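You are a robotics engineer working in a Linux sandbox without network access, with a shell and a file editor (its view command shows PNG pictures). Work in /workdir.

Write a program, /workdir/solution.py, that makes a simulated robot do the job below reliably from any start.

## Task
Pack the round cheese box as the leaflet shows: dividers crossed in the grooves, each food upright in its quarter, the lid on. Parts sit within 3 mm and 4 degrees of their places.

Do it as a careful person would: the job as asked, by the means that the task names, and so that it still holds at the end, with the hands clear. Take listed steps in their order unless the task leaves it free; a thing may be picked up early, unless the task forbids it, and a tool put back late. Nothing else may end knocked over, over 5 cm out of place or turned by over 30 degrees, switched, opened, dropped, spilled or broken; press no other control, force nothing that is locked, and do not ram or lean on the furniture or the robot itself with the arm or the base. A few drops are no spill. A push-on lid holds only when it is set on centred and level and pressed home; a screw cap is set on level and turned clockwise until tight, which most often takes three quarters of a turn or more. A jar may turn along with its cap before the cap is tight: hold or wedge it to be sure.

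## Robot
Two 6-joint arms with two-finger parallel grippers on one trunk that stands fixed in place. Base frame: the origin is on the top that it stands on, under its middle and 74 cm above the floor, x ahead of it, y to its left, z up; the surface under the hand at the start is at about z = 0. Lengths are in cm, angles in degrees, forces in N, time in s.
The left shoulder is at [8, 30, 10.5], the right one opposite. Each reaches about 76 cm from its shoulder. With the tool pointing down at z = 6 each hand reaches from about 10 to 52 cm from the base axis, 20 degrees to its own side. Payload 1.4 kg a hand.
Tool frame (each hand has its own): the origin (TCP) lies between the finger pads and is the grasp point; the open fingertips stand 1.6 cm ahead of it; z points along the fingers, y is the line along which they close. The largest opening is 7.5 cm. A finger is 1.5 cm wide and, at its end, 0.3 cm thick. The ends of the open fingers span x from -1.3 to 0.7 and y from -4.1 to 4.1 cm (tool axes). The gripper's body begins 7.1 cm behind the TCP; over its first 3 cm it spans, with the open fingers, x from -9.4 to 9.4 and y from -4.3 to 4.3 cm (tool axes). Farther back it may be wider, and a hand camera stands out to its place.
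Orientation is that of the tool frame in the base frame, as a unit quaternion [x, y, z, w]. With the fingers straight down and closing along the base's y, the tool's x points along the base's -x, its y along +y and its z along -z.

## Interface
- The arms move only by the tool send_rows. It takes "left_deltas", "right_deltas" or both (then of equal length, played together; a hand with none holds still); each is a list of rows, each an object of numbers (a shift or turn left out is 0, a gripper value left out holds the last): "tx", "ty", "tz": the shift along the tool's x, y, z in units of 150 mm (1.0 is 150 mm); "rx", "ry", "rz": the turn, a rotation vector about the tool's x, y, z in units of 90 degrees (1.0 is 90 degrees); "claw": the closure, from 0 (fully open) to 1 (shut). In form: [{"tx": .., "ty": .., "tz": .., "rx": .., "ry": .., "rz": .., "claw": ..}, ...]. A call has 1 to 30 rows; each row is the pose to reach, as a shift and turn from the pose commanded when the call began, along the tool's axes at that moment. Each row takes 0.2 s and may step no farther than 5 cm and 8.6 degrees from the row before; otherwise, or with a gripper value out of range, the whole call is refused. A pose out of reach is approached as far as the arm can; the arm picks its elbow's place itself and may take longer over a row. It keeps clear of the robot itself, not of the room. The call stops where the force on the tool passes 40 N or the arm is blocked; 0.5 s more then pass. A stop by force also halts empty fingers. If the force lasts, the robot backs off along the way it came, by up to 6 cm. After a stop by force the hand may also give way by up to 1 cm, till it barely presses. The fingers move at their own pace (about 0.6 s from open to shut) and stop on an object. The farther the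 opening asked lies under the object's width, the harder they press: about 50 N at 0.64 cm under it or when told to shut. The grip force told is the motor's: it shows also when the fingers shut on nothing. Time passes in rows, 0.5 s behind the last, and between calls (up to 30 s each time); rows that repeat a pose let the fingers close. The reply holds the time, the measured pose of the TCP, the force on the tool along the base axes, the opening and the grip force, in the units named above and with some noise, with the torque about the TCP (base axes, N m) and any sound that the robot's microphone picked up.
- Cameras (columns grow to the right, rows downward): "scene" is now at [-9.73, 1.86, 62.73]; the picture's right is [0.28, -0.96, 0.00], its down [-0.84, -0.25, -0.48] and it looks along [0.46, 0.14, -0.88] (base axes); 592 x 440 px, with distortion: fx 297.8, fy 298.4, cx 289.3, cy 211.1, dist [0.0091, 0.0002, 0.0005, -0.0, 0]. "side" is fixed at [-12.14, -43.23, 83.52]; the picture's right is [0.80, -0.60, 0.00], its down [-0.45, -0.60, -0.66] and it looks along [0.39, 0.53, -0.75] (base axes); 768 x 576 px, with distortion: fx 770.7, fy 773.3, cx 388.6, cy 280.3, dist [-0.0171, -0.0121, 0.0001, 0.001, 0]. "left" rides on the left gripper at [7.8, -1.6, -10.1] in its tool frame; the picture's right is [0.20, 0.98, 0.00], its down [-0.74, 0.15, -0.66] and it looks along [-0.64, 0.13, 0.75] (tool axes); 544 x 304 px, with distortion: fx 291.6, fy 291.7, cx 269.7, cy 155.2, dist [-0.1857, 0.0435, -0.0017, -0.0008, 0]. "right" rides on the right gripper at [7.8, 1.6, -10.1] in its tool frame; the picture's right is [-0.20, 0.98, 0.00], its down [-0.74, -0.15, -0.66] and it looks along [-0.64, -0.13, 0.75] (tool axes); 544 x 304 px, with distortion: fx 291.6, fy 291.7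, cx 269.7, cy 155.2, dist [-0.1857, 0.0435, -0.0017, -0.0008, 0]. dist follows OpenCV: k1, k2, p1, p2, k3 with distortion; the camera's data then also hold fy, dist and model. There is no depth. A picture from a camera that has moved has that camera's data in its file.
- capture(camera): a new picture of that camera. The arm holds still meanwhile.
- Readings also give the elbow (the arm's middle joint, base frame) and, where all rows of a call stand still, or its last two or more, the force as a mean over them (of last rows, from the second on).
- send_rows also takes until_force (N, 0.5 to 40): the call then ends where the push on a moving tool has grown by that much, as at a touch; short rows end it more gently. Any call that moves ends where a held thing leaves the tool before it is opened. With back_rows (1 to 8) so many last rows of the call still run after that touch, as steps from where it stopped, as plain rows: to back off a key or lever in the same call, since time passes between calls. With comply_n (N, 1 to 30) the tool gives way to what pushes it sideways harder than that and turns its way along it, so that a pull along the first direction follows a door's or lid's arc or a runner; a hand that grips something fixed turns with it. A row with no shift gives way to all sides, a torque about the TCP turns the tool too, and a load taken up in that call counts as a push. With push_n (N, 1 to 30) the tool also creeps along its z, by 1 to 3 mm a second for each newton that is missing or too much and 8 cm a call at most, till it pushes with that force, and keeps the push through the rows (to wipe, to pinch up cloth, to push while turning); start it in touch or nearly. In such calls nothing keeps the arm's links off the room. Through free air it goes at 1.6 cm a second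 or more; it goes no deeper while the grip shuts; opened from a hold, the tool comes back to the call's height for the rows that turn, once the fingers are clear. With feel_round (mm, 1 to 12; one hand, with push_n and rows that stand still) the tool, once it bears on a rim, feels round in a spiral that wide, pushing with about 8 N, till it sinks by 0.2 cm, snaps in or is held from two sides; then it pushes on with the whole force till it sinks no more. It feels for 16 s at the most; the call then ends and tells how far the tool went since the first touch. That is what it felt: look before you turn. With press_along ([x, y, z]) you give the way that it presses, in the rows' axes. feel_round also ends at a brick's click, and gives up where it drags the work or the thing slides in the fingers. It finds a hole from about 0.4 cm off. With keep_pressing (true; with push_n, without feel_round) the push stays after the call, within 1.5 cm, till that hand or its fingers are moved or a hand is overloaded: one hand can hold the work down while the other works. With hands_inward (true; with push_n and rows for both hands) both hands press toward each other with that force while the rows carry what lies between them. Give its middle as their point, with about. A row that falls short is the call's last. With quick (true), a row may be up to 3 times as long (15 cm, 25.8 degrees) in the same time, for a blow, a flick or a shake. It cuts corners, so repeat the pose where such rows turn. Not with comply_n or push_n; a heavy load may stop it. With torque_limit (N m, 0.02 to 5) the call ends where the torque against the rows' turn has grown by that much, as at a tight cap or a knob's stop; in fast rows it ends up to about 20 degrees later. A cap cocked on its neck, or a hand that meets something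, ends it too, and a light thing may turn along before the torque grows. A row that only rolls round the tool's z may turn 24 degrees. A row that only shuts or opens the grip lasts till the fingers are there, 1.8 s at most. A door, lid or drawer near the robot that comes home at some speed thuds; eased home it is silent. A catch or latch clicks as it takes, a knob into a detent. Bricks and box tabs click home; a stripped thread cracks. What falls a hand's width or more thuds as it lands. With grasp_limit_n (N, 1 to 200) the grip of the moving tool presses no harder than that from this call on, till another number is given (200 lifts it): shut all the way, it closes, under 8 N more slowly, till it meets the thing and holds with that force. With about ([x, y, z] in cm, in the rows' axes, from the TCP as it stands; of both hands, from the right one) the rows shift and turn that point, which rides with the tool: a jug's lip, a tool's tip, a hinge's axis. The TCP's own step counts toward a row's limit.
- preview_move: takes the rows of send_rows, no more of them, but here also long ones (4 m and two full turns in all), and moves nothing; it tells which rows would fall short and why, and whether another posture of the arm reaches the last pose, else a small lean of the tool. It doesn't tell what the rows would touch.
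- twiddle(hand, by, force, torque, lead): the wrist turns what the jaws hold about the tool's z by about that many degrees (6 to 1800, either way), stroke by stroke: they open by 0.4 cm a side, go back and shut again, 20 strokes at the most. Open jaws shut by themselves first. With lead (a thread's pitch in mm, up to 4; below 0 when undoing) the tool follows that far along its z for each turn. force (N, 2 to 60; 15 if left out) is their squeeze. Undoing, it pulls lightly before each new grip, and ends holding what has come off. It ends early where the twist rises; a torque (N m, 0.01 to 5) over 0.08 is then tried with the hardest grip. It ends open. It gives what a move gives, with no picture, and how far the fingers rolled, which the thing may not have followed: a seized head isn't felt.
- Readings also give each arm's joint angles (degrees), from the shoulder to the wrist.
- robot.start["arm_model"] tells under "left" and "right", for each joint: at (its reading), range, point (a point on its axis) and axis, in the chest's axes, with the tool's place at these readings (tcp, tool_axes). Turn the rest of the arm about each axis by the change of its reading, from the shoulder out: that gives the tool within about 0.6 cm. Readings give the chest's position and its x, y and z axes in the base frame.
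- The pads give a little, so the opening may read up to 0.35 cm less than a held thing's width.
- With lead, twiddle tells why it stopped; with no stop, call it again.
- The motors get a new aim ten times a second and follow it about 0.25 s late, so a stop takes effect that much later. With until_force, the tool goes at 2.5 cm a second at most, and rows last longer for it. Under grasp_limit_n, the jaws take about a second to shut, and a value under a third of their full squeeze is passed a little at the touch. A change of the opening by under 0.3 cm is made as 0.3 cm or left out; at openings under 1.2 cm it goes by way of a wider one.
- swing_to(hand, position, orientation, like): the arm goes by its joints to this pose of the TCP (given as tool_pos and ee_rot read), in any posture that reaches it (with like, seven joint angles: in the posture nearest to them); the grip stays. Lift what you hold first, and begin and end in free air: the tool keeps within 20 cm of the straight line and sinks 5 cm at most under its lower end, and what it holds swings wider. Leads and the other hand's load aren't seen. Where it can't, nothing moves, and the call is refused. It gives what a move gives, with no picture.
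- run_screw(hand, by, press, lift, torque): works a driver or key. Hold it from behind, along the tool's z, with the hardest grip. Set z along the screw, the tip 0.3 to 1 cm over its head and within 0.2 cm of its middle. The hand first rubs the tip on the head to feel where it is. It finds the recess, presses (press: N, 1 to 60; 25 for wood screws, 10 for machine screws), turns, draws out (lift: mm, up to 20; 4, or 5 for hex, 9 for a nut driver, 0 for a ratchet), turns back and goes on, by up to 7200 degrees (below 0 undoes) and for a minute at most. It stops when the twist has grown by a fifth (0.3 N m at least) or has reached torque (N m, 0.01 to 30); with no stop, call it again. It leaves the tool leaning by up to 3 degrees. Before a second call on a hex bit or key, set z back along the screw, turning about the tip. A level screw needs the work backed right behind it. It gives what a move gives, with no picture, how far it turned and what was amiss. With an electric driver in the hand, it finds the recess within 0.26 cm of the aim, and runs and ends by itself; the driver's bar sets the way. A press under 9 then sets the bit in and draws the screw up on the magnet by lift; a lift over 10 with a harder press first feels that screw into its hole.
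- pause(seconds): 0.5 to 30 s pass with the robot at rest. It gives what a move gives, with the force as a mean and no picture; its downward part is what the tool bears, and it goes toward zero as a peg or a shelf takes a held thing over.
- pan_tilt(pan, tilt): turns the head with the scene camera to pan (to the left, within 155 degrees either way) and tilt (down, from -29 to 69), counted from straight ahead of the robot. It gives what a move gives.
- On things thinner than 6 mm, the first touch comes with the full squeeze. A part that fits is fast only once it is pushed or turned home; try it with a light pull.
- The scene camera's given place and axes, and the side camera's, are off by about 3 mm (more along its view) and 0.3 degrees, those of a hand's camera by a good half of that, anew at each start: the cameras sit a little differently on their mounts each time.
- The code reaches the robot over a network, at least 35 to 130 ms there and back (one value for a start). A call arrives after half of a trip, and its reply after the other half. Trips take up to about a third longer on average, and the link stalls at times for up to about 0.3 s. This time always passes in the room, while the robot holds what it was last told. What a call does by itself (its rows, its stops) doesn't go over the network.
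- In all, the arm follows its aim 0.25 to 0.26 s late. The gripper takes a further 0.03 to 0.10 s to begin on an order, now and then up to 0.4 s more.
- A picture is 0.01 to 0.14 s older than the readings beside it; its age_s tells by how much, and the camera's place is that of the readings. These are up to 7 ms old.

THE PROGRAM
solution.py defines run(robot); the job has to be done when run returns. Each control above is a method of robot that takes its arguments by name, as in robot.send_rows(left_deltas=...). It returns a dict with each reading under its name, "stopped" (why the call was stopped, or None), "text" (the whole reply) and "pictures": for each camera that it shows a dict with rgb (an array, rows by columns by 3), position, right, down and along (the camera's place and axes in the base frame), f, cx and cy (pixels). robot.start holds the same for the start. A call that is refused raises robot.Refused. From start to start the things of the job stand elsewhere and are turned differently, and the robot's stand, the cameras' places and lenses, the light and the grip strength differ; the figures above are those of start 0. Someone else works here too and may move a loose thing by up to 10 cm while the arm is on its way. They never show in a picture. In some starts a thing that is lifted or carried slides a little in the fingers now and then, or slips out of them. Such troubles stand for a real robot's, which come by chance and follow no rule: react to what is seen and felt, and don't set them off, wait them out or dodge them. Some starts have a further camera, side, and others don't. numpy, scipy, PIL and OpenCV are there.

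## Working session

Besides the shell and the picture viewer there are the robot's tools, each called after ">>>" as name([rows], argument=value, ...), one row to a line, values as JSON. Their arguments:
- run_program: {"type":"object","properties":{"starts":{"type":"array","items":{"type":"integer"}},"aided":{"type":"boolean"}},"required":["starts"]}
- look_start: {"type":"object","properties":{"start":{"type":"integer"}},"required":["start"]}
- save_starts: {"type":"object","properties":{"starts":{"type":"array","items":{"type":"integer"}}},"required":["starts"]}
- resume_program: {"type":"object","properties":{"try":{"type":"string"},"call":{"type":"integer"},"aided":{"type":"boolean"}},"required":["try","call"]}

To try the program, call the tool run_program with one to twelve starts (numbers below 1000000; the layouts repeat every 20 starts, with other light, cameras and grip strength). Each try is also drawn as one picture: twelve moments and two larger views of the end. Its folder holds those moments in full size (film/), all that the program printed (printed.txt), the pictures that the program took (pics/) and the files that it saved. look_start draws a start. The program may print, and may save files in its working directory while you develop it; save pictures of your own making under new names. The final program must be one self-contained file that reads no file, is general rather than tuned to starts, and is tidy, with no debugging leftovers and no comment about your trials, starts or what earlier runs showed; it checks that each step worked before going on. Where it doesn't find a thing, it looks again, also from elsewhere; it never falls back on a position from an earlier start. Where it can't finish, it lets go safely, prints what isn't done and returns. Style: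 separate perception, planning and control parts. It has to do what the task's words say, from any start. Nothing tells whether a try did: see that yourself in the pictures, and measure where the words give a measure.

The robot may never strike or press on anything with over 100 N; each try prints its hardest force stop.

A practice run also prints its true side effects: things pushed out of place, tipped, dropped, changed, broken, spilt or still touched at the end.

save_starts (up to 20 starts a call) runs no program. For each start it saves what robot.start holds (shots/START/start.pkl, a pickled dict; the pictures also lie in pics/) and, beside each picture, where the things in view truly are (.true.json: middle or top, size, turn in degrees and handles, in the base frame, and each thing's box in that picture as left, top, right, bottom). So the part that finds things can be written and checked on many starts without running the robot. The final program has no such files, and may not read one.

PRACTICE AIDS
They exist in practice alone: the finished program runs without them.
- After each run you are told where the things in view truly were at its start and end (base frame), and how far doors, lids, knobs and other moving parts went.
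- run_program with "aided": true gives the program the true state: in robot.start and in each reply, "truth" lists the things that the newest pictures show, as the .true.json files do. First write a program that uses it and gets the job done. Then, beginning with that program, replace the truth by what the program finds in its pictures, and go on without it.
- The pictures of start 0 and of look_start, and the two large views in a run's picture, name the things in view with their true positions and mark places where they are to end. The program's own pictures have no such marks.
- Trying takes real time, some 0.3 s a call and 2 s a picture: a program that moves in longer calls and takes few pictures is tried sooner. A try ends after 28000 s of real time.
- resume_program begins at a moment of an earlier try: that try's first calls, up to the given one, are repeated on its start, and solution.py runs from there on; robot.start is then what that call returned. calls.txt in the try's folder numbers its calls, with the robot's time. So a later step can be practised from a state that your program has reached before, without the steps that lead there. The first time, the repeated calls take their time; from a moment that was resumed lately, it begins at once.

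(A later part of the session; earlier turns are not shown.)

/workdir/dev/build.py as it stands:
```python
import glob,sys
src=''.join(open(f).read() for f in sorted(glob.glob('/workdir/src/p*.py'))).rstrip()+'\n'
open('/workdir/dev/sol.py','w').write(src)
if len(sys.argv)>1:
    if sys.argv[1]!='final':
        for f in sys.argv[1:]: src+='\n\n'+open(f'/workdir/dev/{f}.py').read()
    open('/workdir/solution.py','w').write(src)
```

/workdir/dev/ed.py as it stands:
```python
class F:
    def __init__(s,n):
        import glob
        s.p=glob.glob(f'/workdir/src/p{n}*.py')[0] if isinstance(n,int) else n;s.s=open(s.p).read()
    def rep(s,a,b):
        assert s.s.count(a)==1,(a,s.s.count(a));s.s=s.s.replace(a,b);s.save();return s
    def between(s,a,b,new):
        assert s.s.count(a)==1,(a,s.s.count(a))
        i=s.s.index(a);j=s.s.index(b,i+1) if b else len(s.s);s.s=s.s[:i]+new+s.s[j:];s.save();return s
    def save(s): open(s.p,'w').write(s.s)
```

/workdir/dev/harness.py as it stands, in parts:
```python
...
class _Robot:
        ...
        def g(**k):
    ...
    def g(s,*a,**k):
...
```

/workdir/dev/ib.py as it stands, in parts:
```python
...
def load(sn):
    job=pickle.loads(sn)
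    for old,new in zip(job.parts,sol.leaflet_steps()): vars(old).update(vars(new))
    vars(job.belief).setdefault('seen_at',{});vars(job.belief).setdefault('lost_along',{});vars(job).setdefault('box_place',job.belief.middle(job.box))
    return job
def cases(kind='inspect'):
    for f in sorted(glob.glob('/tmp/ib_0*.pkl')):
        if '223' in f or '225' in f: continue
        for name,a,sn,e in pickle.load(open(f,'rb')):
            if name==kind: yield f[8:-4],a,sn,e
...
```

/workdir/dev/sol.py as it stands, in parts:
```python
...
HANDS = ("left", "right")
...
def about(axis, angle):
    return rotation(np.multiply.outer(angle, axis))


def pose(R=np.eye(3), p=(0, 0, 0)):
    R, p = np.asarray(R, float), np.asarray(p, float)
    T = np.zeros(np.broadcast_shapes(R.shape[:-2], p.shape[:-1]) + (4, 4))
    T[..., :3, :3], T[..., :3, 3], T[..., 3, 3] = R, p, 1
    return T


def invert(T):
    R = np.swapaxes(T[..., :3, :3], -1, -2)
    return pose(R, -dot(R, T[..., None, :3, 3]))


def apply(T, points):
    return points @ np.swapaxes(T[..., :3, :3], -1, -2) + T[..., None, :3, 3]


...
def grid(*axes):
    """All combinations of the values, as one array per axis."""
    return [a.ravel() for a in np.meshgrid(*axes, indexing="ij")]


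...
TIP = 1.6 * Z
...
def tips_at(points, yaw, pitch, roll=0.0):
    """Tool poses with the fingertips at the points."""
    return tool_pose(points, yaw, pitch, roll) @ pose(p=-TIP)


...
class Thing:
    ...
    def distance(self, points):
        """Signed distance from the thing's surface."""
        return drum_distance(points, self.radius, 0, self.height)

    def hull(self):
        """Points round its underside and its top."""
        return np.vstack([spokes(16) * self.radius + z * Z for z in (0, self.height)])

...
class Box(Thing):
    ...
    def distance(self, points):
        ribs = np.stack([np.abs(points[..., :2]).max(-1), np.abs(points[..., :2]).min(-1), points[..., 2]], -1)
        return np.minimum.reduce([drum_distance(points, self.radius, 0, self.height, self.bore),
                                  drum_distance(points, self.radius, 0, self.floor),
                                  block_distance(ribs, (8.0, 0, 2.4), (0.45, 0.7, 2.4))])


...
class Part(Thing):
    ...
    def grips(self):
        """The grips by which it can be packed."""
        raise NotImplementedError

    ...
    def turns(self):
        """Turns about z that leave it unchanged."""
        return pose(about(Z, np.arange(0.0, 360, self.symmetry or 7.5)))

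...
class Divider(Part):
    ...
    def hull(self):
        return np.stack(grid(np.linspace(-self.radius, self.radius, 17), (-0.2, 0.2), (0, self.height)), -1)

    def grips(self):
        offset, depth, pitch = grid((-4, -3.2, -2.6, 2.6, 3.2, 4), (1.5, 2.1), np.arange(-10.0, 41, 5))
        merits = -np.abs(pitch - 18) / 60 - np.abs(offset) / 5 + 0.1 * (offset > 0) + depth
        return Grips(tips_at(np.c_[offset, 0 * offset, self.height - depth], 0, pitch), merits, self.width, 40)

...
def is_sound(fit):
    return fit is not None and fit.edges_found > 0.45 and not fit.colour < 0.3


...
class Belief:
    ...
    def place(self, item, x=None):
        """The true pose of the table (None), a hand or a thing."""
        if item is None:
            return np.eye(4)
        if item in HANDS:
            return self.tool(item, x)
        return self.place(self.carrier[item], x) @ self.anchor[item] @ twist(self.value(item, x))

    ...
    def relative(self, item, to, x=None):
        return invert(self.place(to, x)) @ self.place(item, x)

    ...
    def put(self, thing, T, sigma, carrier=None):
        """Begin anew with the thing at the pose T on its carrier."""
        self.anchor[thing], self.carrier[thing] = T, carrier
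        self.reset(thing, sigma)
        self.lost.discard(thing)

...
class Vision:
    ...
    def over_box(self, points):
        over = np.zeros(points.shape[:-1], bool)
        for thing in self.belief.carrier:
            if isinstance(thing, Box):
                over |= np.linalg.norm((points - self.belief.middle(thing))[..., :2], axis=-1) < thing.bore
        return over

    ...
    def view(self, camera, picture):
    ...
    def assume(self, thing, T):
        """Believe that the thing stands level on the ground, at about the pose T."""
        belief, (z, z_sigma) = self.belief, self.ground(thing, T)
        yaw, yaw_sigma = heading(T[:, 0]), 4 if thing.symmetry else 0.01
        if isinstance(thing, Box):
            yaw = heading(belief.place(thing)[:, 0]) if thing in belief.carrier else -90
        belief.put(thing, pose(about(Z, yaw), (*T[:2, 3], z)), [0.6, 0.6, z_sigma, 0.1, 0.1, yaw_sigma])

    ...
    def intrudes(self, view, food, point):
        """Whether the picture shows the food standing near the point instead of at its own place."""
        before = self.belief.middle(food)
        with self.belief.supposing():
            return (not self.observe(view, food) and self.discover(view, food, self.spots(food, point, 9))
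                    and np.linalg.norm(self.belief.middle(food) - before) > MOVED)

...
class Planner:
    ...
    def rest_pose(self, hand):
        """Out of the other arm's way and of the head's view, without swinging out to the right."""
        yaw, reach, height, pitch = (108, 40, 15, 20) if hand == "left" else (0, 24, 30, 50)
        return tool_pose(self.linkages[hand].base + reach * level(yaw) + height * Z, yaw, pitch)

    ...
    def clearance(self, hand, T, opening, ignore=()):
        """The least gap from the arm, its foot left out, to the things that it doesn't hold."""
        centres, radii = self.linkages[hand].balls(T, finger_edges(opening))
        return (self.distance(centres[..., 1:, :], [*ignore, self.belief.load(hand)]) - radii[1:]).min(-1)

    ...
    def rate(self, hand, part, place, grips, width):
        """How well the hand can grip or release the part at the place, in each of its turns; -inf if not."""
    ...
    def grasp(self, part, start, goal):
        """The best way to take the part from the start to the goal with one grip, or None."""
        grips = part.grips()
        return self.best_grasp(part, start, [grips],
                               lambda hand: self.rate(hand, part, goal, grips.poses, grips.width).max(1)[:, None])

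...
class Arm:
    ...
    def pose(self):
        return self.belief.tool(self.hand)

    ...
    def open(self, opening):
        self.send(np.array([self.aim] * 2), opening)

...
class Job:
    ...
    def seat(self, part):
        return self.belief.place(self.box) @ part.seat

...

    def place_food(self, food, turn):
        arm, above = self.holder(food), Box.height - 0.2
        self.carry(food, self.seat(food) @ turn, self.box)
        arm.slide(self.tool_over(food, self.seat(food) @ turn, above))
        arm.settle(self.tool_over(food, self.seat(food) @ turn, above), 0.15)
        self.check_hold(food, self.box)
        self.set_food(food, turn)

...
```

```bash
cd /workdir/dev; cat > e_c.py <<'E'
from ed import F
F(2).rep('''                if is_sound(fit):
                    self.assume(thing, view.pose @ fit.pose)''','''                if is_sound(fit) and not np.isnan(fit.colour):
                    self.assume(thing, view.pose @ fit.pose)''')
F(5).rep("if stands_loose and self.vision.intrudes(view, food, point):","if stands_loose and not self.vision.over_box(point) and self.vision.intrudes(view, food, point):")
E
python e_c.py; python build.py; cat > ub.py <<'E'
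"upright foods against wall/divider: best gap per family of grips"
from ib import *
import time
r=np.random.default_rng(int(sys.argv[1]));C=[(a,b,sn) for a,b,sn,e in cases('place_food') if b=='jar']
def fam(f,shifts,depths,pitches,rolls):
    s,d,p,ro=grid(shifts,depths,pitches,rolls);T=tips_at(np.c_[s,0*s,f.height-d],0,p)
    piv=pose(p=(f.height-d/2)[:,None]*Z);return piv@pose(about(X,ro))@invert(piv)@T
for k in range(int(sys.argv[2])):
    run,_,sn=C[r.integers(len(C))];job=load(sn);B=job.belief;P=job.planner
    B.put(job.foods[3],job.foods[3].seat,np.full(6,.01),job.box)
    f=job.foods[r.integers(4)]
    for h in HANDS: B.reading[h]=P.rest_pose(h)
    while True:
        T=B.place(job.box)@pose(p=f.seat[:3,3]+np.r_[r.uniform(-1.5,3,2)*np.sign(f.seat[:2,3]),0])
        pts=apply(T,f.hull());pts[:,2]=np.maximum(pts[:,2],1.5)
        if -0.03<B.distance(pts,[f]).min()<.15: break
    if k==0: T=job.seat(f)
    B.put(f,T,np.full(6,.01));out=[]
    for G in (f.grips().poses,fam(f,(-.4,0,.4,.8),(.85,),np.arange(10.,41,5),(0,)),fam(f,(-.6,0,.6),(.85,),np.arange(0.,46,9),(-10,0,10)),fam(f,(-.6,0,.6),(1.3,),np.arange(0.,46,9),(-10,0,10))):
        best=-9
        for h in HANDS:
            H=T@f.turns()@G[:,None];ok=np.isfinite(P.rate(h,f,T,G,2*f.radius))
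            if ok.any(): best=max(best,P.clearance(h,H[ok],2*f.radius+f.play[0],[f]).max())
        out.append(best)
    print(run[4:],f.name[:5],B.relative(f,job.box)[:2,3].round(1),np.round(out,2),flush=True)
E
export OMP_NUM_THREADS=1; python ub.py 1 14 > /tmp/a.txt & python ub.py 2 14 > /tmp/b.txt; wait; cat /tmp/a.txt /tmp/b.txt
```

```text
start238 goat  [-3.3 -3.2] [0.3  0.53 0.49 0.3 ]
start226 crack [-2.4  3.6] [0.32 0.49 0.51 0.37]
start252 chedd [3.  2.5] [ 0.09  0.19  0.09 -0.01]
start232 jar [ 4.1 -2.3] [0.42 0.6  0.7  0.57]
start235 goat  [-2.9 -5.5] [-0.02 -0.02 -0.   -9.  ]
start241 goat  [-3.5 -5. ] [-0.04  0.09  0.34  0.2 ]
start239 goat  [-2.3 -3.4] [0.17 0.26 0.32 0.18]
start222 crack [-4.7  3.8] [0.26 0.48 0.65 0.44]
start229 goat  [-5.5 -5. ] [1.07 1.07 1.02 0.88]
start241 crack [-5.3  5.2] [1.09 1.09 1.09 1.09]
start246 goat  [-2.3 -4. ] [0.29 0.45 0.45 0.31]
start231 jar [ 2.3 -5.1] [-0.09  0.03  0.23  0.07]
start245 chedd [3.  5.1] [-9.   -0.04  0.1   0.  ]
start252 crack [-6.2  2.9] [0.56 0.56 0.56 0.56]
start250 crack [-3.3  3.2] [0.52 0.69 0.64 0.45]
start245 goat  [-3.9 -4.9] [0.1  0.26 0.35 0.21]
start245 chedd [2.6 2.5] [0.03 0.19 0.26 0.09]
start238 chedd [3.9 4.5] [0.16 0.31 0.33 0.15]
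start243 goat  [-4.3 -4.5] [0.33 0.52 0.43 0.23]
start228 goat  [-6.2 -3.8] [0.85 0.85 0.71 0.7 ]
start230 crack [-3.6  6.1] [0.73 0.74 0.72 0.72]
start234 goat  [-5.7 -4.3] [0.72 0.72 0.69 0.69]
start224 goat  [-3.1 -2.2] [0.11 0.22 0.28 0.15]
start241 chedd [2.4 3.5] [0.13 0.23 0.35 0.19]
start234 goat  [-6.1 -4.9] [1.42 1.42 1.42 1.42]
start224 goat  [-4.  -5.9] [0.69 0.69 0.69 0.69]
start229 goat  [-5.7 -2.3] [-9 -9 -9 -9]
start231 chedd [5.3 5. ] [1.04 1.05 1.04 0.97]
```

```bash
cd /workdir/dev; cat > e_c.py <<'E'
from ed import F
F(1).rep('''        shift, depth, pitch = grid((-0.4, 0.0, 0.4, 0.8), (1.3, 1.7), np.arange(10.0, 41, 5))
        merits = -np.abs(pitch - 20) / 100 - np.abs(shift) / 4 + depth / 4
''','''        """From above; a shallow grip is only for where there is no room for a deep one."""
        shift, depth, pitch = grid((-0.4, 0.0, 0.4, 0.8), (0.85, 1.3, 1.7), np.arange(10.0, 41, 5))
        merits = -np.abs(pitch - 20) / 100 - np.abs(shift) / 4 + np.where(depth > 1, depth / 4, -0.7)
''')
E
python e_c.py; python build.py; cat > gb.py <<'E'
"natural grasps: which depth is chosen"
from ib import *
import time
C=[(a,b,sn) for a,b,sn,e in cases('place_food') if b=='jar'][::2]
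for run,_,sn in C:
    job=load(sn);B=job.belief;P=job.planner;out=[];t=time.process_time()
    B.put(job.foods[3],job.foods[3].seat,np.full(6,.01),job.box)
    for h in HANDS: B.reading[h]=P.rest_pose(h)
    for f in job.foods:
        B.put(f,job.origins[f],np.full(6,.01));g=P.grasp(f,job.origins[f],job.seat(f));B.put(f,f.seat,np.full(6,.01),job.box)
        out.append(g and (g.hand[0],round(f.height-apply(g.grip,TIP[None])[0,2],2),round(P.clearance(g.hand,(job.seat(f)@f.turns()@g.grip),2*f.radius+.45,[f]).max(),2)))
    print(run,*out,'%.1f'%(time.process_time()-t),flush=True)
E
python gb.py 2>&1 | sed 's/np.float64//g'
```

```text
031_start220 ('l', (1.3), (0.04)) ('l', (1.3), (0.52)) ('l', (1.3), (0.27)) ('r', (1.3), (0.56)) 20.9
031_start222 ('l', (1.3), (0.23)) ('l', (1.3), (0.44)) ('r', (1.3), (0.27)) ('r', (1.3), (0.57)) 19.8
031_start226 ('r', (1.3), (0.21)) ('l', (1.3), (0.44)) ('r', (1.3), (0.3)) ('r', (1.3), (0.57)) 19.1
031_start228 ('r', (1.3), (0.02)) ('l', (1.3), (0.43)) ('r', (1.3), (0.3)) ('r', (1.3), (0.56)) 18.1
031_start230 ('l', (0.85), (0.46)) ('l', (1.3), (0.53)) ('r', (1.3), (0.3)) ('r', (1.3), (0.57)) 20.1
033_start232 ('l', (1.3), (0.26)) ('l', (1.3), (0.43)) ('l', (0.85), (0.44)) ('l', (1.3), (0.52)) 15.7
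033_start234 ('l', (1.3), (0.15)) ('l', (1.3), (0.44)) ('l', (1.7), (0.13)) None 18.1
033_start235 ('r', (1.3), (0.24)) ('l', (1.3), (0.45)) ('r', (1.3), (0.27)) ('r', (1.3), (0.57)) 16.8
033_start238 ('l', (0.85), (0.46)) ('l', (1.3), (0.47)) ('l', (1.3), (0.3)) ('l', (1.3), (0.54)) 20.6
033_start240 ('l', (1.3), (0.04)) ('l', (1.3), (0.52)) ('l', (1.3), (0.27)) ('r', (1.3), (0.55)) 21.3
033_start242 ('l', (1.3), (0.22)) ('l', (1.3), (0.44)) ('r', (1.3), (0.27)) ('r', (1.3), (0.56)) 21.6
036_start244 ('l', (1.3), (0.05)) ('l', (1.3), (0.45)) ('l', (0.85), (0.44)) ('r', (1.3), (0.54)) 20.5
036_start246 ('r', (1.3), (0.17)) ('l', (1.3), (0.42)) ('r', (1.3), (0.3)) ('r', (1.3), (0.56)) 20.0
036_start248 ('r', (1.3), (0.18)) ('l', (1.3), (0.42)) ('r', (1.3), (0.3)) ('r', (1.3), (0.58)) 19.6
036_start250 ('r', (1.3), (0.19)) ('l', (1.3), (0.52)) ('l', (0.85), (0.53)) ('r', (1.3), (0.57)) 20.3
036_start252 ('l', (1.3), (0.26)) ('l', (1.3), (0.46)) ('l', (1.3), (0.26)) ('l', (1.3), (0.52)) 18.8
036_start254 ('l', (1.3), (0.05)) ('l', (1.3), (0.44)) ('l', (0.85), (0.44)) ('r', (1.3), (0.54)) 22.1
```

```bash
cd /workdir/dev; sed -i 's/np.where(depth > 1, depth \/ 4, -0.7)/np.where(depth > 1, depth \/ 4, -1.3)/' ../src/p1_models.py; python build.py harness; cp -r ../src ../src_v65a
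```

```text
(no output)
```

>>> run_program(starts=[270,271,272,273,274,275,276,277,278,279,280,281])

```text
start 270: the program ran to its end; ended at 498 s after 228 calls; force stops 0; side effects: none; picture: runs/040_start270/film.png
truly, at the start (base frame, cm): round cheese box middle [30.4, 10.7, 2.8], turned -68.0 degrees; notched divider middle [39.8, -17.1, 2.6], turned -97.0 degrees; notched divider middle [44.2, -17.7, 2.6], turned -97.0 degrees; waxed cheddar truckle middle [23.1, -20.1, 2.3], turned -97.0 degrees; cracker stack middle [24.3, -10.2, 2.5], turned -97.0 degrees; herb goat cheese middle [31.7, -21.2, 2.2], turned -97.0 degrees; fig chutney jar middle [32.9, -11.3, 2.6], turned -97.0 degrees; round box lid middle [34.3, 36.8, 2.4], turned -93.0 degrees; lid tray middle [34.3, 36.8, 0.6], turned -93.0 degrees; picnic tray middle [33.1, -16.3, 1.0], turned -97.0 degrees; picnic cheese box leaflet middle [60.9, 9.7, 13.3], turned -88.0 degrees
truly, at the end (base frame, cm): round cheese box middle [30.4, 10.7, 2.8], turned -68.0 degrees; notched divider middle [30.4, 10.8, 2.7], turned -68.0 degrees; notched divider middle [30.5, 10.8, 2.7], turned -158.0 degrees; waxed cheddar truckle middle [34.6, 8.9, 2.4], turned -73.0 degrees; cracker stack middle [32.3, 15.1, 2.6], turned -147.0 degrees; herb goat cheese middle [26.2, 12.4, 2.3], turned -10.0 degrees; fig chutney jar middle [28.6, 6.6, 2.7], turned -67.0 degrees; round box lid middle [30.4, 10.8, 6.4], turned -147.0 degrees; picnic tray middle [33.1, -16.3, 1.0], turned -97.0 degrees; green napkin middle [22.9, 79.6, 2.0], its own corners [[13.5, 75.9, 0.1], [18.8, 86.7, 0.1], [20.7, 83.2, 2.9], [32.3, 69.1, 0.1]], 25% lying open
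A 0.00/0.00/0.0 B 0.00/0.00/0.0 ch 0.04/0.01/0.0 cr 0.10/0.00/0.0 go 0.03/0.00/0.0 ja 0.14/0.00/0.0 li 0.14/0.04/0.3 t498 cpu88 pics86 calls228

start 271: the program did not end by itself; ended at 321 s after 146 calls; force stops 0; side effects: none; picture: runs/040_start271/film.png
truly, at the start (base frame, cm): round cheese box middle [27.5, 17.1, 2.8], turned -94.0 degrees; notched divider middle [35.0, -10.9, 2.6], turned -88.0 degrees; notched divider middle [39.5, -10.7, 2.6], turned -88.0 degrees; waxed cheddar truckle middle [19.0, -16.6, 2.3], turned -88.0 degrees; cracker stack middle [18.6, -6.6, 2.5], turned -88.0 degrees; herb goat cheese middle [27.7, -16.2, 2.2], turned -88.0 degrees; fig chutney jar middle [27.3, -6.2, 2.6], turned -88.0 degrees; round box lid middle [28.0, 39.9, 2.4], turned -87.0 degrees; lid tray middle [28.0, 39.9, 0.6], turned -87.0 degrees; picnic cheese box leaflet middle [55.3, 16.1, 13.3], turned -86.0 degrees; picnic tray middle [28.3, -11.2, 1.0], turned -88.0 degrees
truly, at the end (base frame, cm): round cheese box middle [20.9, 18.3, 2.8], turned -94.0 degrees; notched divider middle [21.0, 18.3, 2.7], turned -94.0 degrees; notched divider middle [21.0, 18.3, 2.7], turned -4.0 degrees; waxed cheddar truckle middle [23.9, 14.9, 2.4], turned -53.0 degrees; cracker stack middle [24.4, 21.4, 2.6], turned 21.0 degrees; herb goat cheese middle [27.7, -16.2, 2.2], turned -88.0 degrees; fig chutney jar middle [27.3, -6.2, 2.6], turned -88.0 degrees; round box lid middle [28.0, 39.9, 2.4], turned -87.0 degrees; lid tray middle [28.0, 39.9, 0.6], turned -87.0 degrees; picnic cheese box leaflet middle [55.3, 16.1, 13.3], turned -86.0 degrees; picnic tray middle [28.3, -11.2, 1.0], turned -88.0 degrees
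Setback: the box has been moved

start 272: the program ran to its end; ended at 521 s after 235 calls; force stops 0; side effects: none; picture: runs/040_start272/film.png
truly, at the start (base frame, cm): round cheese box middle [23.2, 29.5, 2.8], turned -85.0 degrees; notched divider middle [31.0, 2.9, 2.6], turned -88.0 degrees; notched divider middle [35.5, 3.1, 2.6], turned -88.0 degrees; waxed cheddar truckle middle [15.0, -2.7, 2.3], turned -88.0 degrees; cracker stack middle [14.6, 7.3, 2.5], turned -88.0 degrees; herb goat cheese middle [23.7, -2.4, 2.2], turned -88.0 degrees; fig chutney jar middle [23.3, 7.6, 2.6], turned -88.0 degrees; round box lid middle [23.1, 56.5, 2.4], turned -84.0 degrees; picnic cheese box leaflet middle [49.1, 30.0, 13.3], turned -90.0 degrees; picnic tray middle [24.3, 2.7, 1.0], turned -88.0 degrees; lid tray middle [23.1, 56.5, 0.6], turned -84.0 degrees
truly, at the end (base frame, cm): round cheese box middle [23.2, 29.5, 2.8], turned -85.0 degrees; notched divider middle [23.2, 29.5, 2.7], turned -85.0 degrees; notched divider middle [23.2, 29.5, 2.7], turned 5.0 degrees; waxed cheddar truckle middle [26.6, 26.5, 2.4], turned -54.0 degrees; cracker stack middle [26.1, 32.9, 2.6], turned 30.0 degrees; herb goat cheese middle [19.6, 32.5, 2.3], turned 8.0 degrees; fig chutney jar middle [20.2, 25.9, 2.7], turned 25.0 degrees; round box lid middle [23.2, 29.4, 6.4], turned -121.0 degrees; lid tray middle [23.1, 56.5, 0.6], turned -84.0 degrees; green napkin middle [12.9, 99.6, 2.0], its own corners [[3.5, 95.9, 0.1], [8.8, 106.7, 0.1], [10.7, 103.2, 2.9], [22.3, 89.1, 0.1]], 25% lying open; picnic tray middle [24.3, 2.7, 1.0], turned -88.0 degrees
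Setback: the left hand was stopped: stopped in row 10 (left hand): the held thing left the tool; the commanded pose is now the measured one
A 0.00/-0.00/0.0 B 0.00/-0.00/0.0 ch 0.10/0.00/0.0 cr 0.14/0.00/0.0 go 0.02/0.00/0.0 ja 0.02/0.00/0.0 li 0.06/0.02/0.3 t521 cpu106 pics96 calls235

start 273: the program ran to its end; ended at 511 s after 243 calls; force stops 0; side effects: none; picture: runs/040_start273/film.png
truly, at the start (base frame, cm): round cheese box middle [22.2, 20.4, 2.8], turned -84.0 degrees; notched divider middle [29.2, -7.4, 2.6], turned -105.0 degrees; notched divider middle [33.6, -8.5, 2.6], turned -105.0 degrees; waxed cheddar truckle middle [12.3, -8.1, 2.3], turned -105.0 degrees; cracker stack middle [14.8, 1.6, 2.5], turned -105.0 degrees; herb goat cheese middle [20.7, -10.3, 2.2], turned -105.0 degrees; fig chutney jar middle [23.2, -0.6, 2.6], turned -105.0 degrees; round box lid middle [24.1, 46.4, 2.4], turned -87.0 degrees; picnic cheese box leaflet middle [50.5, 20.1, 13.3], turned -92.0 degrees; lid tray middle [24.1, 46.4, 0.6], turned -87.0 degrees; picnic tray middle [22.7, -5.7, 1.0], turned -105.0 degrees
truly, at the end (base frame, cm): round cheese box middle [22.2, 20.4, 2.8], turned -84.0 degrees; notched divider middle [22.2, 20.4, 2.7], turned -84.0 degrees; notched divider middle [22.2, 20.4, 2.7], turned 6.0 degrees; waxed cheddar truckle middle [25.8, 17.5, 2.4], turned -53.0 degrees; cracker stack middle [25.2, 23.8, 2.6], turned 16.0 degrees; herb goat cheese middle [18.5, 23.2, 2.3], turned -69.0 degrees; fig chutney jar middle [19.3, 16.8, 2.7], turned -116.0 degrees; round box lid middle [22.3, 20.4, 6.4], turned -148.0 degrees; green napkin middle [12.9, 89.6, 2.0], its own corners [[3.5, 85.9,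 0.1], [8.8, 96.7, 0.1], [10.7, 93.2, 2.9], [22.3, 79.1, 0.1]], 25% lying open; picnic tray middle [22.7, -5.6, 1.0], turned -105.0 degrees; lid tray middle [24.1, 46.4, 0.6], turned -87.0 degrees
A 0.00/-0.00/0.0 B 0.00/-0.00/0.0 ch 0.14/0.00/0.0 ch 0.04/0.00/0.0 cr 0.08/0.00/0.0 go 0.11/0.00/0.0 ja 0.11/0.01/0.0 li 0.08/0.08/0.6 t510 cpu97 pics93 calls243

start 274: the program did not end by itself; ended at 212 s after 95 calls; force stops 0; side effects: picnic truckle is still touched; picture: runs/040_start274/film.png
truly, at the start (base frame, cm): round cheese box middle [28.1, 14.9, 2.8], turned -97.0 degrees; notched divider middle [36.8, -10.5, 2.6], turned -90.0 degrees; notched divider middle [41.3, -10.5, 2.6], turned -90.0 degrees; waxed cheddar truckle middle [20.6, -15.5, 2.3], turned -90.0 degrees; cracker stack middle [20.6, -5.5, 2.5], turned -90.0 degrees; herb goat cheese middle [29.3, -15.5, 2.2], turned -90.0 degrees; fig chutney jar middle [29.3, -5.5, 2.6], turned -90.0 degrees; round box lid middle [28.2, 39.8, 2.4], turned -87.0 degrees; lid tray middle [28.2, 39.8, 0.6], turned -87.0 degrees; picnic cheese box leaflet middle [57.0, 13.6, 13.3], turned -88.0 degrees; picnic tray middle [30.1, -10.5, 1.0], turned -90.0 degrees
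truly, at the end (base frame, cm): round cheese box middle [28.1, 14.9, 2.8], turned -97.0 degrees; notched divider middle [28.2, 14.9, 2.7], turned -97.0 degrees; notched divider middle [28.2, 14.8, 2.7], turned -7.0 degrees; waxed cheddar truckle middle [20.4, -15.4, 10.0], turned -90.0 degrees; cracker stack middle [20.6, -5.5, 2.5], turned -90.0 degrees; herb goat cheese middle [29.3, -15.5, 2.2], turned -90.0 degrees; fig chutney jar middle [29.3, -5.5, 2.6], turned -90.0 degrees; round box lid middle [28.2, 39.8, 2.4], turned -87.0 degrees; picnic tray middle [30.1, -10.5, 1.0], turned -90.0 degrees

start 275: the program ran to its end; ended at 477 s after 233 calls; force stops 0; side effects: none; picture: runs/040_start275/film.png
truly, at the start (base frame, cm): round cheese box middle [33.4, 11.7, 2.8], turned -100.0 degrees; notched divider middle [40.5, -14.5, 2.6], turned -90.0 degrees; notched divider middle [45.0, -14.5, 2.6], turned -90.0 degrees; waxed cheddar truckle middle [24.3, -19.6, 2.3], turned -90.0 degrees; cracker stack middle [24.3, -9.6, 2.5], turned -90.0 degrees; herb goat cheese middle [33.0, -19.6, 2.2], turned -90.0 degrees; fig chutney jar middle [33.0, -9.6, 2.6], turned -90.0 degrees; round box lid middle [33.4, 36.6, 2.4], turned -95.0 degrees; lid tray middle [33.4, 36.6, 0.6], turned -95.0 degrees; picnic tray middle [33.8, -14.6, 1.0], turned -90.0 degrees; picnic cheese box leaflet middle [60.7, 10.5, 13.3], turned -86.0 degrees
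truly, at the end (base frame, cm): round cheese box middle [33.4, 11.7, 2.8], turned -99.0 degrees; notched divider middle [33.4, 11.7, 2.7], turned -99.0 degrees; notched divider middle [33.5, 11.8, 2.7], turned 171.0 degrees; waxed cheddar truckle middle [36.0, 8.0, 2.4], turned -103.0 degrees; cracker stack middle [37.2, 14.4, 2.6], turned 10.0 degrees; herb goat cheese middle [30.7, 15.4, 2.3], turned -34.0 degrees; fig chutney jar middle [29.7, 9.1, 2.7], turned -92.0 degrees; round box lid middle [33.5, 11.8, 6.4], turned -144.0 degrees; picnic tray middle [33.8, -14.6, 1.0], turned -90.0 degrees; green napkin middle [22.9, 79.6, 2.0], its own corners [[13.5, 75.9, 0.1], [18.8, 86.7, 0.1], [20.7, 83.2, 2.9], [32.3, 69.1, 0.1]], 25% lying open
A 0.00/0.00/0.0 B 0.00/0.00/0.0 ch 0.05/0.00/0.0 cr 0.04/0.00/0.0 go 0.07/0.00/0.0 ja 0.07/0.00/0.0 li 0.17/-0.05/0.3 t477 cpu89 pics86 calls233

start 276: the program ran to its end; ended at 539 s after 249 calls; force stops 0; side effects: none; picture: runs/040_start276/film.png
truly, at the start (base frame, cm): round cheese box middle [31.2, 10.3, 2.8], turned -85.0 degrees; notched divider middle [39.8, -14.9, 2.6], turned -90.0 degrees; notched divider middle [44.3, -14.9, 2.6], turned -90.0 degrees; waxed cheddar truckle middle [23.6, -19.8, 2.3], turned -90.0 degrees; cracker stack middle [23.7, -9.8, 2.5], turned -90.0 degrees; herb goat cheese middle [32.3, -19.8, 2.2], turned -90.0 degrees; fig chutney jar middle [32.4, -9.8, 2.6], turned -90.0 degrees; round box lid middle [35.1, 35.5, 2.4], turned -90.0 degrees; lid tray middle [35.1, 35.5, 0.6], turned -90.0 degrees; picnic tray middle [33.1, -14.8, 1.0], turned -90.0 degrees; picnic cheese box leaflet middle [59.9, 9.7, 13.3], turned -90.0 degrees
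truly, at the end (base frame, cm): round cheese box middle [31.2, 10.3, 2.8], turned -85.0 degrees; notched divider middle [31.3, 10.4, 2.7], turned -85.0 degrees; notched divider middle [31.3, 10.4, 2.7], turned -175.0 degrees; waxed cheddar truckle middle [34.6, 7.4, 2.4], turned -81.0 degrees; cracker stack middle [34.3, 14.0, 2.6], turned 24.0 degrees; herb goat cheese middle [27.7, 13.3, 2.3], turned -66.0 degrees; fig chutney jar middle [28.3, 6.8, 2.7], turned -77.0 degrees; round box lid middle [31.3, 10.3, 6.4], turned -125.0 degrees; green napkin middle [22.9, 79.6, 2.0], its own corners [[13.5, 75.9, 0.1], [18.8, 86.7, 0.1], [20.7, 83.2, 2.9], [32.3, 69.1, 0.1]], 25% lying open; picnic tray middle [33.1, -14.8, 1.0], turned -90.0 degrees
Setback: the left hand was stopped: stopped in row 9 (left hand): the held thing left the tool; the commanded pose is now the measured one
A 0.00/0.00/0.0 B 0.00/-0.00/0.0 ch 0.09/0.00/0.0 cr 0.10/0.01/0.0 go 0.07/0.00/0.0 ja 0.05/0.00/0.0 li 0.08/0.05/0.4 t538 cpu99 pics95 calls249

start 277: the program ran to its end; ended at 512 s after 231 calls; force stops 0; side effects: none; picture: runs/040_start277/film.png
truly, at the start (base frame, cm): round cheese box middle [31.0, 10.8, 2.8], turned -88.0 degrees; notched divider middle [40.7, -17.6, 2.6], turned -94.0 degrees; notched divider middle [45.2, -17.8, 2.6], turned -94.0 degrees; waxed cheddar truckle middle [24.2, -21.5, 2.3], turned -94.0 degrees; cracker stack middle [24.9, -11.5, 2.5], turned -94.0 degrees; herb goat cheese middle [32.9, -22.1, 2.2], turned -94.0 degrees; fig chutney jar middle [33.5, -12.1, 2.6], turned -94.0 degrees; round box lid middle [33.7, 34.3, 2.4], turned -96.0 degrees; lid tray middle [33.7, 34.3, 0.6], turned -96.0 degrees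; picnic tray middle [34.0, -17.1, 1.0], turned -94.0 degrees; picnic cheese box leaflet middle [61.0, 8.8, 13.3], turned -94.0 degrees
truly, at the end (base frame, cm): round cheese box middle [31.1, 10.9, 2.8], turned -87.0 degrees; notched divider middle [31.1, 10.9, 2.7], turned -87.0 degrees; notched divider middle [31.1, 10.9, 2.7], turned -177.0 degrees; waxed cheddar truckle middle [34.4, 7.8, 2.4], turned -78.0 degrees; cracker stack middle [34.2, 14.3, 2.6], turned 21.0 degrees; herb goat cheese middle [27.8, 13.9, 2.3], turned -24.0 degrees; fig chutney jar middle [28.0, 7.5, 2.7], turned -81.0 degrees; round box lid middle [31.1, 11.0, 6.4], turned -139.0 degrees; picnic tray middle [34.0, -17.1, 1.0], turned -94.0 degrees; green napkin middle [22.9, 79.6, 2.0], its own corners [[13.5, 75.9, 0.1], [18.8, 86.7, 0.1], [20.7, 83.2, 2.9], [32.3, 69.1, 0.1]], 25% lying open
A 0.00/0.00/0.0 B 0.00/0.00/0.0 ch 0.00/0.00/0.0 cr 0.04/0.01/0.0 go 0.12/0.01/0.0 ja 0.10/0.01/0.0 li 0.22/0.02/0.3 t511 cpu87 pics86 calls231

start 278: the program ran to its end; ended at 596 s after 296 calls; force stops 0; side effects: none; picture: runs/040_start278/film.png
truly, at the start (base frame, cm): round cheese box middle [27.3, 20.9, 2.8], turned -101.0 degrees; notched divider middle [34.9, -4.4, 2.6], turned -89.0 degrees; notched divider middle [39.4, -4.3, 2.6], turned -89.0 degrees; waxed cheddar truckle middle [18.8, -9.8, 2.3], turned -89.0 degrees; cracker stack middle [18.6, 0.2, 2.5], turned -89.0 degrees; herb goat cheese middle [27.5, -9.6, 2.2], turned -89.0 degrees; fig chutney jar middle [27.3, 0.4, 2.6], turned -89.0 degrees; round box lid middle [28.9, 47.3, 2.4], turned -88.0 degrees; picnic cheese box leaflet middle [55.2, 19.8, 13.3], turned -90.0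 degrees; lid tray middle [28.9, 47.3, 0.6], turned -88.0 degrees; picnic tray middle [28.2, -4.6, 1.0], turned -89.0 degrees
truly, at the end (base frame, cm): round cheese box middle [27.4, 21.2, 2.8], turned -101.0 degrees; notched divider middle [27.3, 21.2, 2.7], turned -101.0 degrees; notched divider middle [27.3, 21.2, 2.7], turned -11.0 degrees; waxed cheddar truckle middle [29.9, 17.3, 2.4], turned -74.0 degrees; cracker stack middle [31.1, 23.6, 2.6], turned 14.0 degrees; herb goat cheese middle [24.9, 25.0, 2.3], turned -83.0 degrees; fig chutney jar middle [23.5, 18.6, 2.7], turned -7.0 degrees; round box lid middle [27.3, 21.2, 6.4], turned -148.0 degrees; green napkin middle [17.9, 89.6, 2.0], its own corners [[8.5, 85.9, 0.1], [13.8, 96.7, 0.1], [15.7, 93.2, 2.9], [27.3, 79.1, 0.1]], 25% lying open; picnic tray middle [28.2, -4.6, 1.0], turned -89.0 degrees; lid tray middle [28.9, 47.3, 0.6], turned -88.0 degrees
Setback: the left hand was stopped: stopped in row 7 (left hand): the held thing left the tool; the commanded pose is now the measured one
A 0.00/0.00/0.0 B 0.00/-0.00/0.0 ch 0.15/0.00/0.0 ch 0.03/0.01/0.0 cr 0.07/0.00/0.0 go 0.27/0.01/0.0 go 0.05/0.01/0.0 ja 0.06/0.00/0.0 li 0.26/0.00/0.6 t596 cpu131 pics115 calls296

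start 279: the program ran to its end; ended at 473 s after 232 calls; force stops 0; side effects: none; picture: runs/040_start279/film.png
truly, at the start (base frame, cm): round cheese box middle [25.5, 29.5, 2.8], turned -95.0 degrees; notched divider middle [35.7, 6.5, 2.6], turned -91.0 degrees; notched divider middle [40.1, 6.4, 2.6], turned -91.0 degrees; waxed cheddar truckle middle [19.3, 1.9, 2.3], turned -91.0 degrees; cracker stack middle [19.6, 11.9, 2.5], turned -91.0 degrees; herb goat cheese middle [28.0, 1.7, 2.2], turned -91.0 degrees; fig chutney jar middle [28.3, 11.7, 2.6], turned -91.0 degrees; round box lid middle [28.5, 55.3, 2.4], turned -98.0 degrees; picnic cheese box leaflet middle [57.1, 31.4, 13.3], turned -88.0 degrees; picnic tray middle [29.0, 6.7, 1.0], turned -91.0 degrees; lid tray middle [28.5, 55.3, 0.6], turned -98.0 degrees
truly, at the end (base frame, cm): round cheese box middle [25.5, 29.5, 2.8], turned -95.0 degrees; notched divider middle [25.4, 29.5, 2.7], turned 85.0 degrees; notched divider middle [25.4, 29.5, 2.7], turned -5.0 degrees; waxed cheddar truckle middle [28.4, 25.9, 2.4], turned -77.0 degrees; cracker stack middle [28.9, 32.4, 2.6], turned 1.0 degrees; herb goat cheese middle [22.5, 33.0, 2.3], turned -93.0 degrees; fig chutney jar middle [22.0, 26.5, 2.7], turned -10.0 degrees; round box lid middle [25.4, 29.5, 6.4], turned -133.0 degrees; lid tray middle [28.5, 55.3, 0.6], turned -98.0 degrees; green napkin middle [17.9, 99.6, 2.0], its own corners [[8.5, 95.9, 0.1], [13.8, 106.7, 0.1], [15.7, 103.2, 2.9], [27.3, 89.1, 0.1]], 25% lying open
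A 0.00/0.00/0.0 B 0.00/0.00/0.0 ch 0.14/0.00/0.0 ch 0.02/0.00/0.0 cr 0.04/0.00/0.0 go 0.07/0.00/0.0 ja 0.10/0.00/0.0 li 0.16/-0.06/0.6 t472 cpu93 pics94 calls232

start 280: the program ran to its end; ended at 490 s after 226 calls; force stops 0; side effects: none; picture: runs/040_start280/film.png
truly, at the start (base frame, cm): round cheese box middle [28.3, 14.6, 2.8], turned -62.0 degrees; notched divider middle [35.5, -11.7, 2.6], turned -90.0 degrees; notched divider middle [40.0, -11.7, 2.6], turned -90.0 degrees; waxed cheddar truckle middle [19.3, -16.6, 2.3], turned -90.0 degrees; cracker stack middle [19.3, -6.6, 2.5], turned -90.0 degrees; herb goat cheese middle [28.0, -16.6, 2.2], turned -90.0 degrees; fig chutney jar middle [28.0, -6.6, 2.6], turned -90.0 degrees; round box lid middle [29.3, 42.5, 2.4], turned -91.0 degrees; lid tray middle [29.3, 42.5, 0.6], turned -91.0 degrees; picnic cheese box leaflet middle [56.8, 14.6, 13.3], turned -93.0 degrees; picnic tray middle [28.8, -11.6, 1.0], turned -90.0 degrees
truly, at the end (base frame, cm): round cheese box middle [28.2, 14.7, 2.8], turned -62.0 degrees; notched divider middle [28.3, 14.8, 2.7], turned -62.0 degrees; notched divider middle [28.3, 14.8, 2.7], turned -152.0 degrees; waxed cheddar truckle middle [32.6, 13.4, 2.4], turned -28.0 degrees; cracker stack middle [29.6, 19.1, 2.6], turned -129.0 degrees; herb goat cheese middle [23.8, 16.2, 2.3], turned -44.0 degrees; fig chutney jar middle [26.8, 10.5, 2.7], turned -65.0 degrees; round box lid middle [28.2, 14.8, 6.4], turned -154.0 degrees; green napkin middle [17.9, 84.6, 2.0], its own corners [[8.5, 80.9, 0.1], [13.8, 91.7, 0.1], [15.7, 88.2, 2.9], [27.3, 74.1, 0.1]], 25% lying open; picnic tray middle [28.7, -11.6, 1.0], turned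 -90.0 degrees
A 0.00/-0.00/0.0 B 0.00/-0.00/0.0 ch 0.08/0.01/0.0 cr 0.01/0.01/0.0 go 0.08/0.00/0.0 ja 0.14/0.00/0.0 li 0.28/0.08/0.4 t490 cpu90 pics86 calls226

start 281: the program ran to its end; ended at 513 s after 232 calls; force stops 0; side effects: none; picture: runs/040_start281/film.png
truly, at the start (base frame, cm): round cheese box middle [31.4, 9.9, 2.8], turned -83.0 degrees; notched divider middle [39.0, -14.5, 2.6], turned -74.0 degrees; notched divider middle [43.3, -13.3, 2.6], turned -74.0 degrees; waxed cheddar truckle middle [24.9, -23.9, 2.3], turned -74.0 degrees; cracker stack middle [22.1, -14.3, 2.5], turned -74.0 degrees; herb goat cheese middle [33.2, -21.4, 2.2], turned -74.0 degrees; fig chutney jar middle [30.4, -11.8, 2.6], turned -74.0 degrees; round box lid middle [34.7, 37.0, 2.4], turned -89.0 degrees; lid tray middle [34.7, 37.0, 0.6], turned -89.0 degrees; picnic tray middle [32.6, -16.4, 1.0], turned -74.0 degrees; picnic cheese box leaflet middle [61.4, 10.8, 13.3], turned -93.0 degrees
truly, at the end (base frame, cm): round cheese box middle [31.4, 9.9, 2.8], turned -83.0 degrees; notched divider middle [31.3, 9.8, 2.7], turned -83.0 degrees; notched divider middle [31.3, 9.9, 2.7], turned 7.0 degrees; waxed cheddar truckle middle [34.8, 7.1, 2.4], turned -42.0 degrees; cracker stack middle [34.0, 13.5, 2.6], turned -17.0 degrees; fig chutney jar middle [28.4, 6.4, 2.7], turned -60.0 degrees; round box lid middle [31.3, 9.9, 6.4], turned -144.0 degrees; picnic tray middle [32.6, -16.4, 1.0], turned -74.0 degrees; green napkin middle [22.9, 79.6, 2.0], its own corners [[13.5, 75.9, 0.1], [18.8, 86.7, 0.1], [20.7, 83.2, 2.9], [32.3, 69.1, 0.1]], 25% lying open
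A 0.00/-0.00/0.0 B 0.00/-0.00/0.0 ch 0.08/0.00/0.0 cr 0.12/0.00/0.0 go 0.10/0.01/0.0 ja 0.12/0.00/0.0 li 0.12/0.02/0.5 t513 cpu92 pics86 calls232
```

```bash
cd /workdir/runs; for r in 040_start271 040_start274; do ls $r | grep -v "^v[0-9]" | tr '\n' ' '; echo; cat $r/printed.txt | tail -5; tail -8 $r/dev.txt | cut -c1-180; tail -3 $r/calls.txt; done; free -m; cat /sys/fs/cgroup/memory.max /sys/fs/cgroup/memory.events /sys/fs/cgroup/memory.peak 2>/dev/null; df -h /tmp /workdir; du -sh /tmp/le /tmp/* 2>/dev/null | sort -h | tail -5; dmesg 2>/dev/null | tail
```

```text
calls.txt dev.txt film film.png pics printed.txt solution.py 
Setback: the box has been moved
    #145 t320 l 18 rows  0.0 rd [20.44 20.18 12.15]y-102.1 p8.1 r1.8 F [-0 -0 -0] w 7.5 0.2  
   PIC 60 left #146
     obs box ok n265 q0.93 c0.90 off [-0.03 0.00 -0.04] [-0.2 -0.2 -0.2] est [21.17 18.59 2.80] tilt0.2 yaw-93.8
     obs cheddar ok n34 q1.00 c0.81 off [-0.05 0.03 0.03] [0.0 -0.1 0.0] est [3.19 3.16 2.34] tilt0.0
     obs crackers ok n85 q0.87 c0.80 off [0.06 0.03 0.05] [-0.1 0.0 0.0] est [-3.31 3.23 2.54] tilt0.0
 > pack_food goat
  > pack goat
   > pick goat
144 315.4 s capture
145 320.5 s send_rows
146 320.6 s capture
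calls.txt dev.txt film film.png pics printed.txt solution.py 
       settled [-0.03 0.07 -0.00] [0.0 0.1 -0.1]
     > close 4.5 6
      #92 t208 l 7 rows {'grasp_limit_n': 6} 1.0 rd [21.05 -15.51 4.08]y-78.7 p24.1 r1.6 F [-0 2 0] w 4.28 6.4  
      #93 t209 l 1 rows   rd [21.05 -15.51 4.08]y-78.7 p24.1 r1.6 F [-1 3 -0] w 4.28 5.9  
   > slide [20.80 -15.15 11.91]y-75.4 p24.7 r-0.0
    #94 t212 l 10 rows   rd [20.99 -15.24 11.81]y-78.7 p23.5 r1.4 F [0 3 -2] w 4.28 5.9  
   PIC 39 left #95
     obs cheddar ok n38 q0.95 c0.70 off [0.28 0.03 0.02] [-0.1 -4.6 -0.0] est [30.98 -4.15 10.08] tilt0.6
93 208.9 s send_rows
94 211.5 s send_rows
95 211.6 s capture
               total        used        free      shared  buff/cache   available
Mem:            3984         355        3314          13         547        3628
Swap:              0           0           0
Filesystem      Size  Used Avail Use% Mounted on
/dev/vda        252G   23G   59G  28% /
/dev/vda        252G   23G   59G  28% /
115M	/tmp/snapB.pkl
144M	/tmp/hk
219M	/tmp/snapA.pkl
238M	/tmp/first.pkl
435M	/tmp/le
```

```bash
cd /workdir/dev; cat > mem.py <<'E'
"replay a run with the CURRENT code; peak memory per method"
import pickle,sys,tracemalloc,time,functools,resource,numpy as np,sol
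log=pickle.load(open(f'/workdir/runs/{sys.argv[1]}/log.pkl','rb'))
class Stop(BaseException): pass
class R:
    start=log[0][2];i=0
    class Refused(Exception): pass
    def __getattr__(s,n):
        def g(**k):
            if R.i+1>=len(log) or log[R.i+1][0]!=n: raise Stop
            R.i+=1;return log[R.i][2]
        return g
peak={};cpu={}
def wrap(c,n):
    f=getattr(c,n)
    def g(*a,**k):
        tracemalloc.reset_peak();b=tracemalloc.get_traced_memory()[0];t=time.process_time()
        try: return f(*a,**k)
        finally: peak[n]=max(peak.get(n,0),(tracemalloc.get_traced_memory()[1]-b)>>20);cpu[n]=cpu.get(n,0)+time.process_time()-t
    setattr(c,n,g)
for n in 'rate viewpoint route best_meeting relay'.split(): wrap(sol.Planner,n)
for n in 'discover locate observe view find_grooves'.split(): wrap(sol.Vision,n)
tracemalloc.start()
try: sol.Job(R()).run()
except Stop: print('stopped at',R.i,len(log))
print(peak,{k:round(v) for k,v in cpu.items()},resource.getrusage(0).ru_maxrss>>10)
E
export OMP_NUM_THREADS=1; python build.py; python mem.py 040_start272 > /tmp/a.txt &
sleep 2; cat > e_c.py <<'E'
from ed import F
F(1).rep('''    gaps = np.linalg.norm(centres[..., :, None, :] - other_centres[..., None, :, :], axis=-1)
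    return (gaps - radii[:, None] - other_radii).min((-1, -2))
''','''    offsets = (centres - other_centres[..., k, None, :] for k in range(len(other_radii)))
    return np.min([(np.sqrt(np.einsum("...i,...i", offset, offset)) - radii).min(-1) - radius
                   for offset, radius in zip(offsets, other_radii)], 0)
''')
E
python e_c.py; python build.py; python mem.py 040_start272 > /tmp/b.txt; wait; cat /tmp/a.txt /tmp/b.txt
```

```text
Setback: the left hand was stopped: stopped in row 10 (left hand): the held thing left the tool; the commanded pose is now the measured one
{'route': 8, 'view': 20, 'observe': 10, 'discover': 9, 'viewpoint': 263, 'find_grooves': 8, 'rate': 1208, 'locate': 31} {'route': 4, 'view': 3, 'observe': 81, 'discover': 25, 'viewpoint': 5, 'find_grooves': 2, 'rate': 27, 'locate': 21} 1407
Setback: the left hand was stopped: stopped in row 10 (left hand): the held thing left the tool; the commanded pose is now the measured one
{'route': 1, 'view': 20, 'observe': 10, 'discover': 9, 'viewpoint': 15, 'find_grooves': 8, 'rate': 99, 'locate': 31} {'route': 4, 'view': 3, 'observe': 79, 'discover': 25, 'viewpoint': 3, 'find_grooves': 2, 'rate': 16, 'locate': 21} 292
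```

```bash
cd /workdir/dev; python build.py harness
cat chk.py
```

```text
"stdin rows: start, box x y yaw, A x y yaw, B x y yaw, cheddar, crackers, goat, jar, lid (x y each)"
import sys,numpy as np
for l in sys.stdin:
    v=list(map(float,l.split()));b=np.array(v[1:3]);a=np.radians(v[3]);R=np.array([[np.cos(a),-np.sin(a)],[np.sin(a),np.cos(a)]])
    P=np.array([v[4:6],v[7:9],*np.reshape(v[10:],(-1,2))]);seat=3.25*np.array([(0,0),(0,0),(1,1),(-1,1),(-1,-1),(1,-1),(0,0)])
    d=np.linalg.norm((P-b)@R-seat,axis=1)
    print(int(v[0]),'mm:',' '.join('%s %.1f'%(n,10*x) for n,x in zip('A B ch cr go ja lid'.split(),d)),'deg',(v[6]-v[3]+90)%180-90,(v[9]-v[3])%180-90,'OK' if d.max()<=.3 else 'OFF')
```

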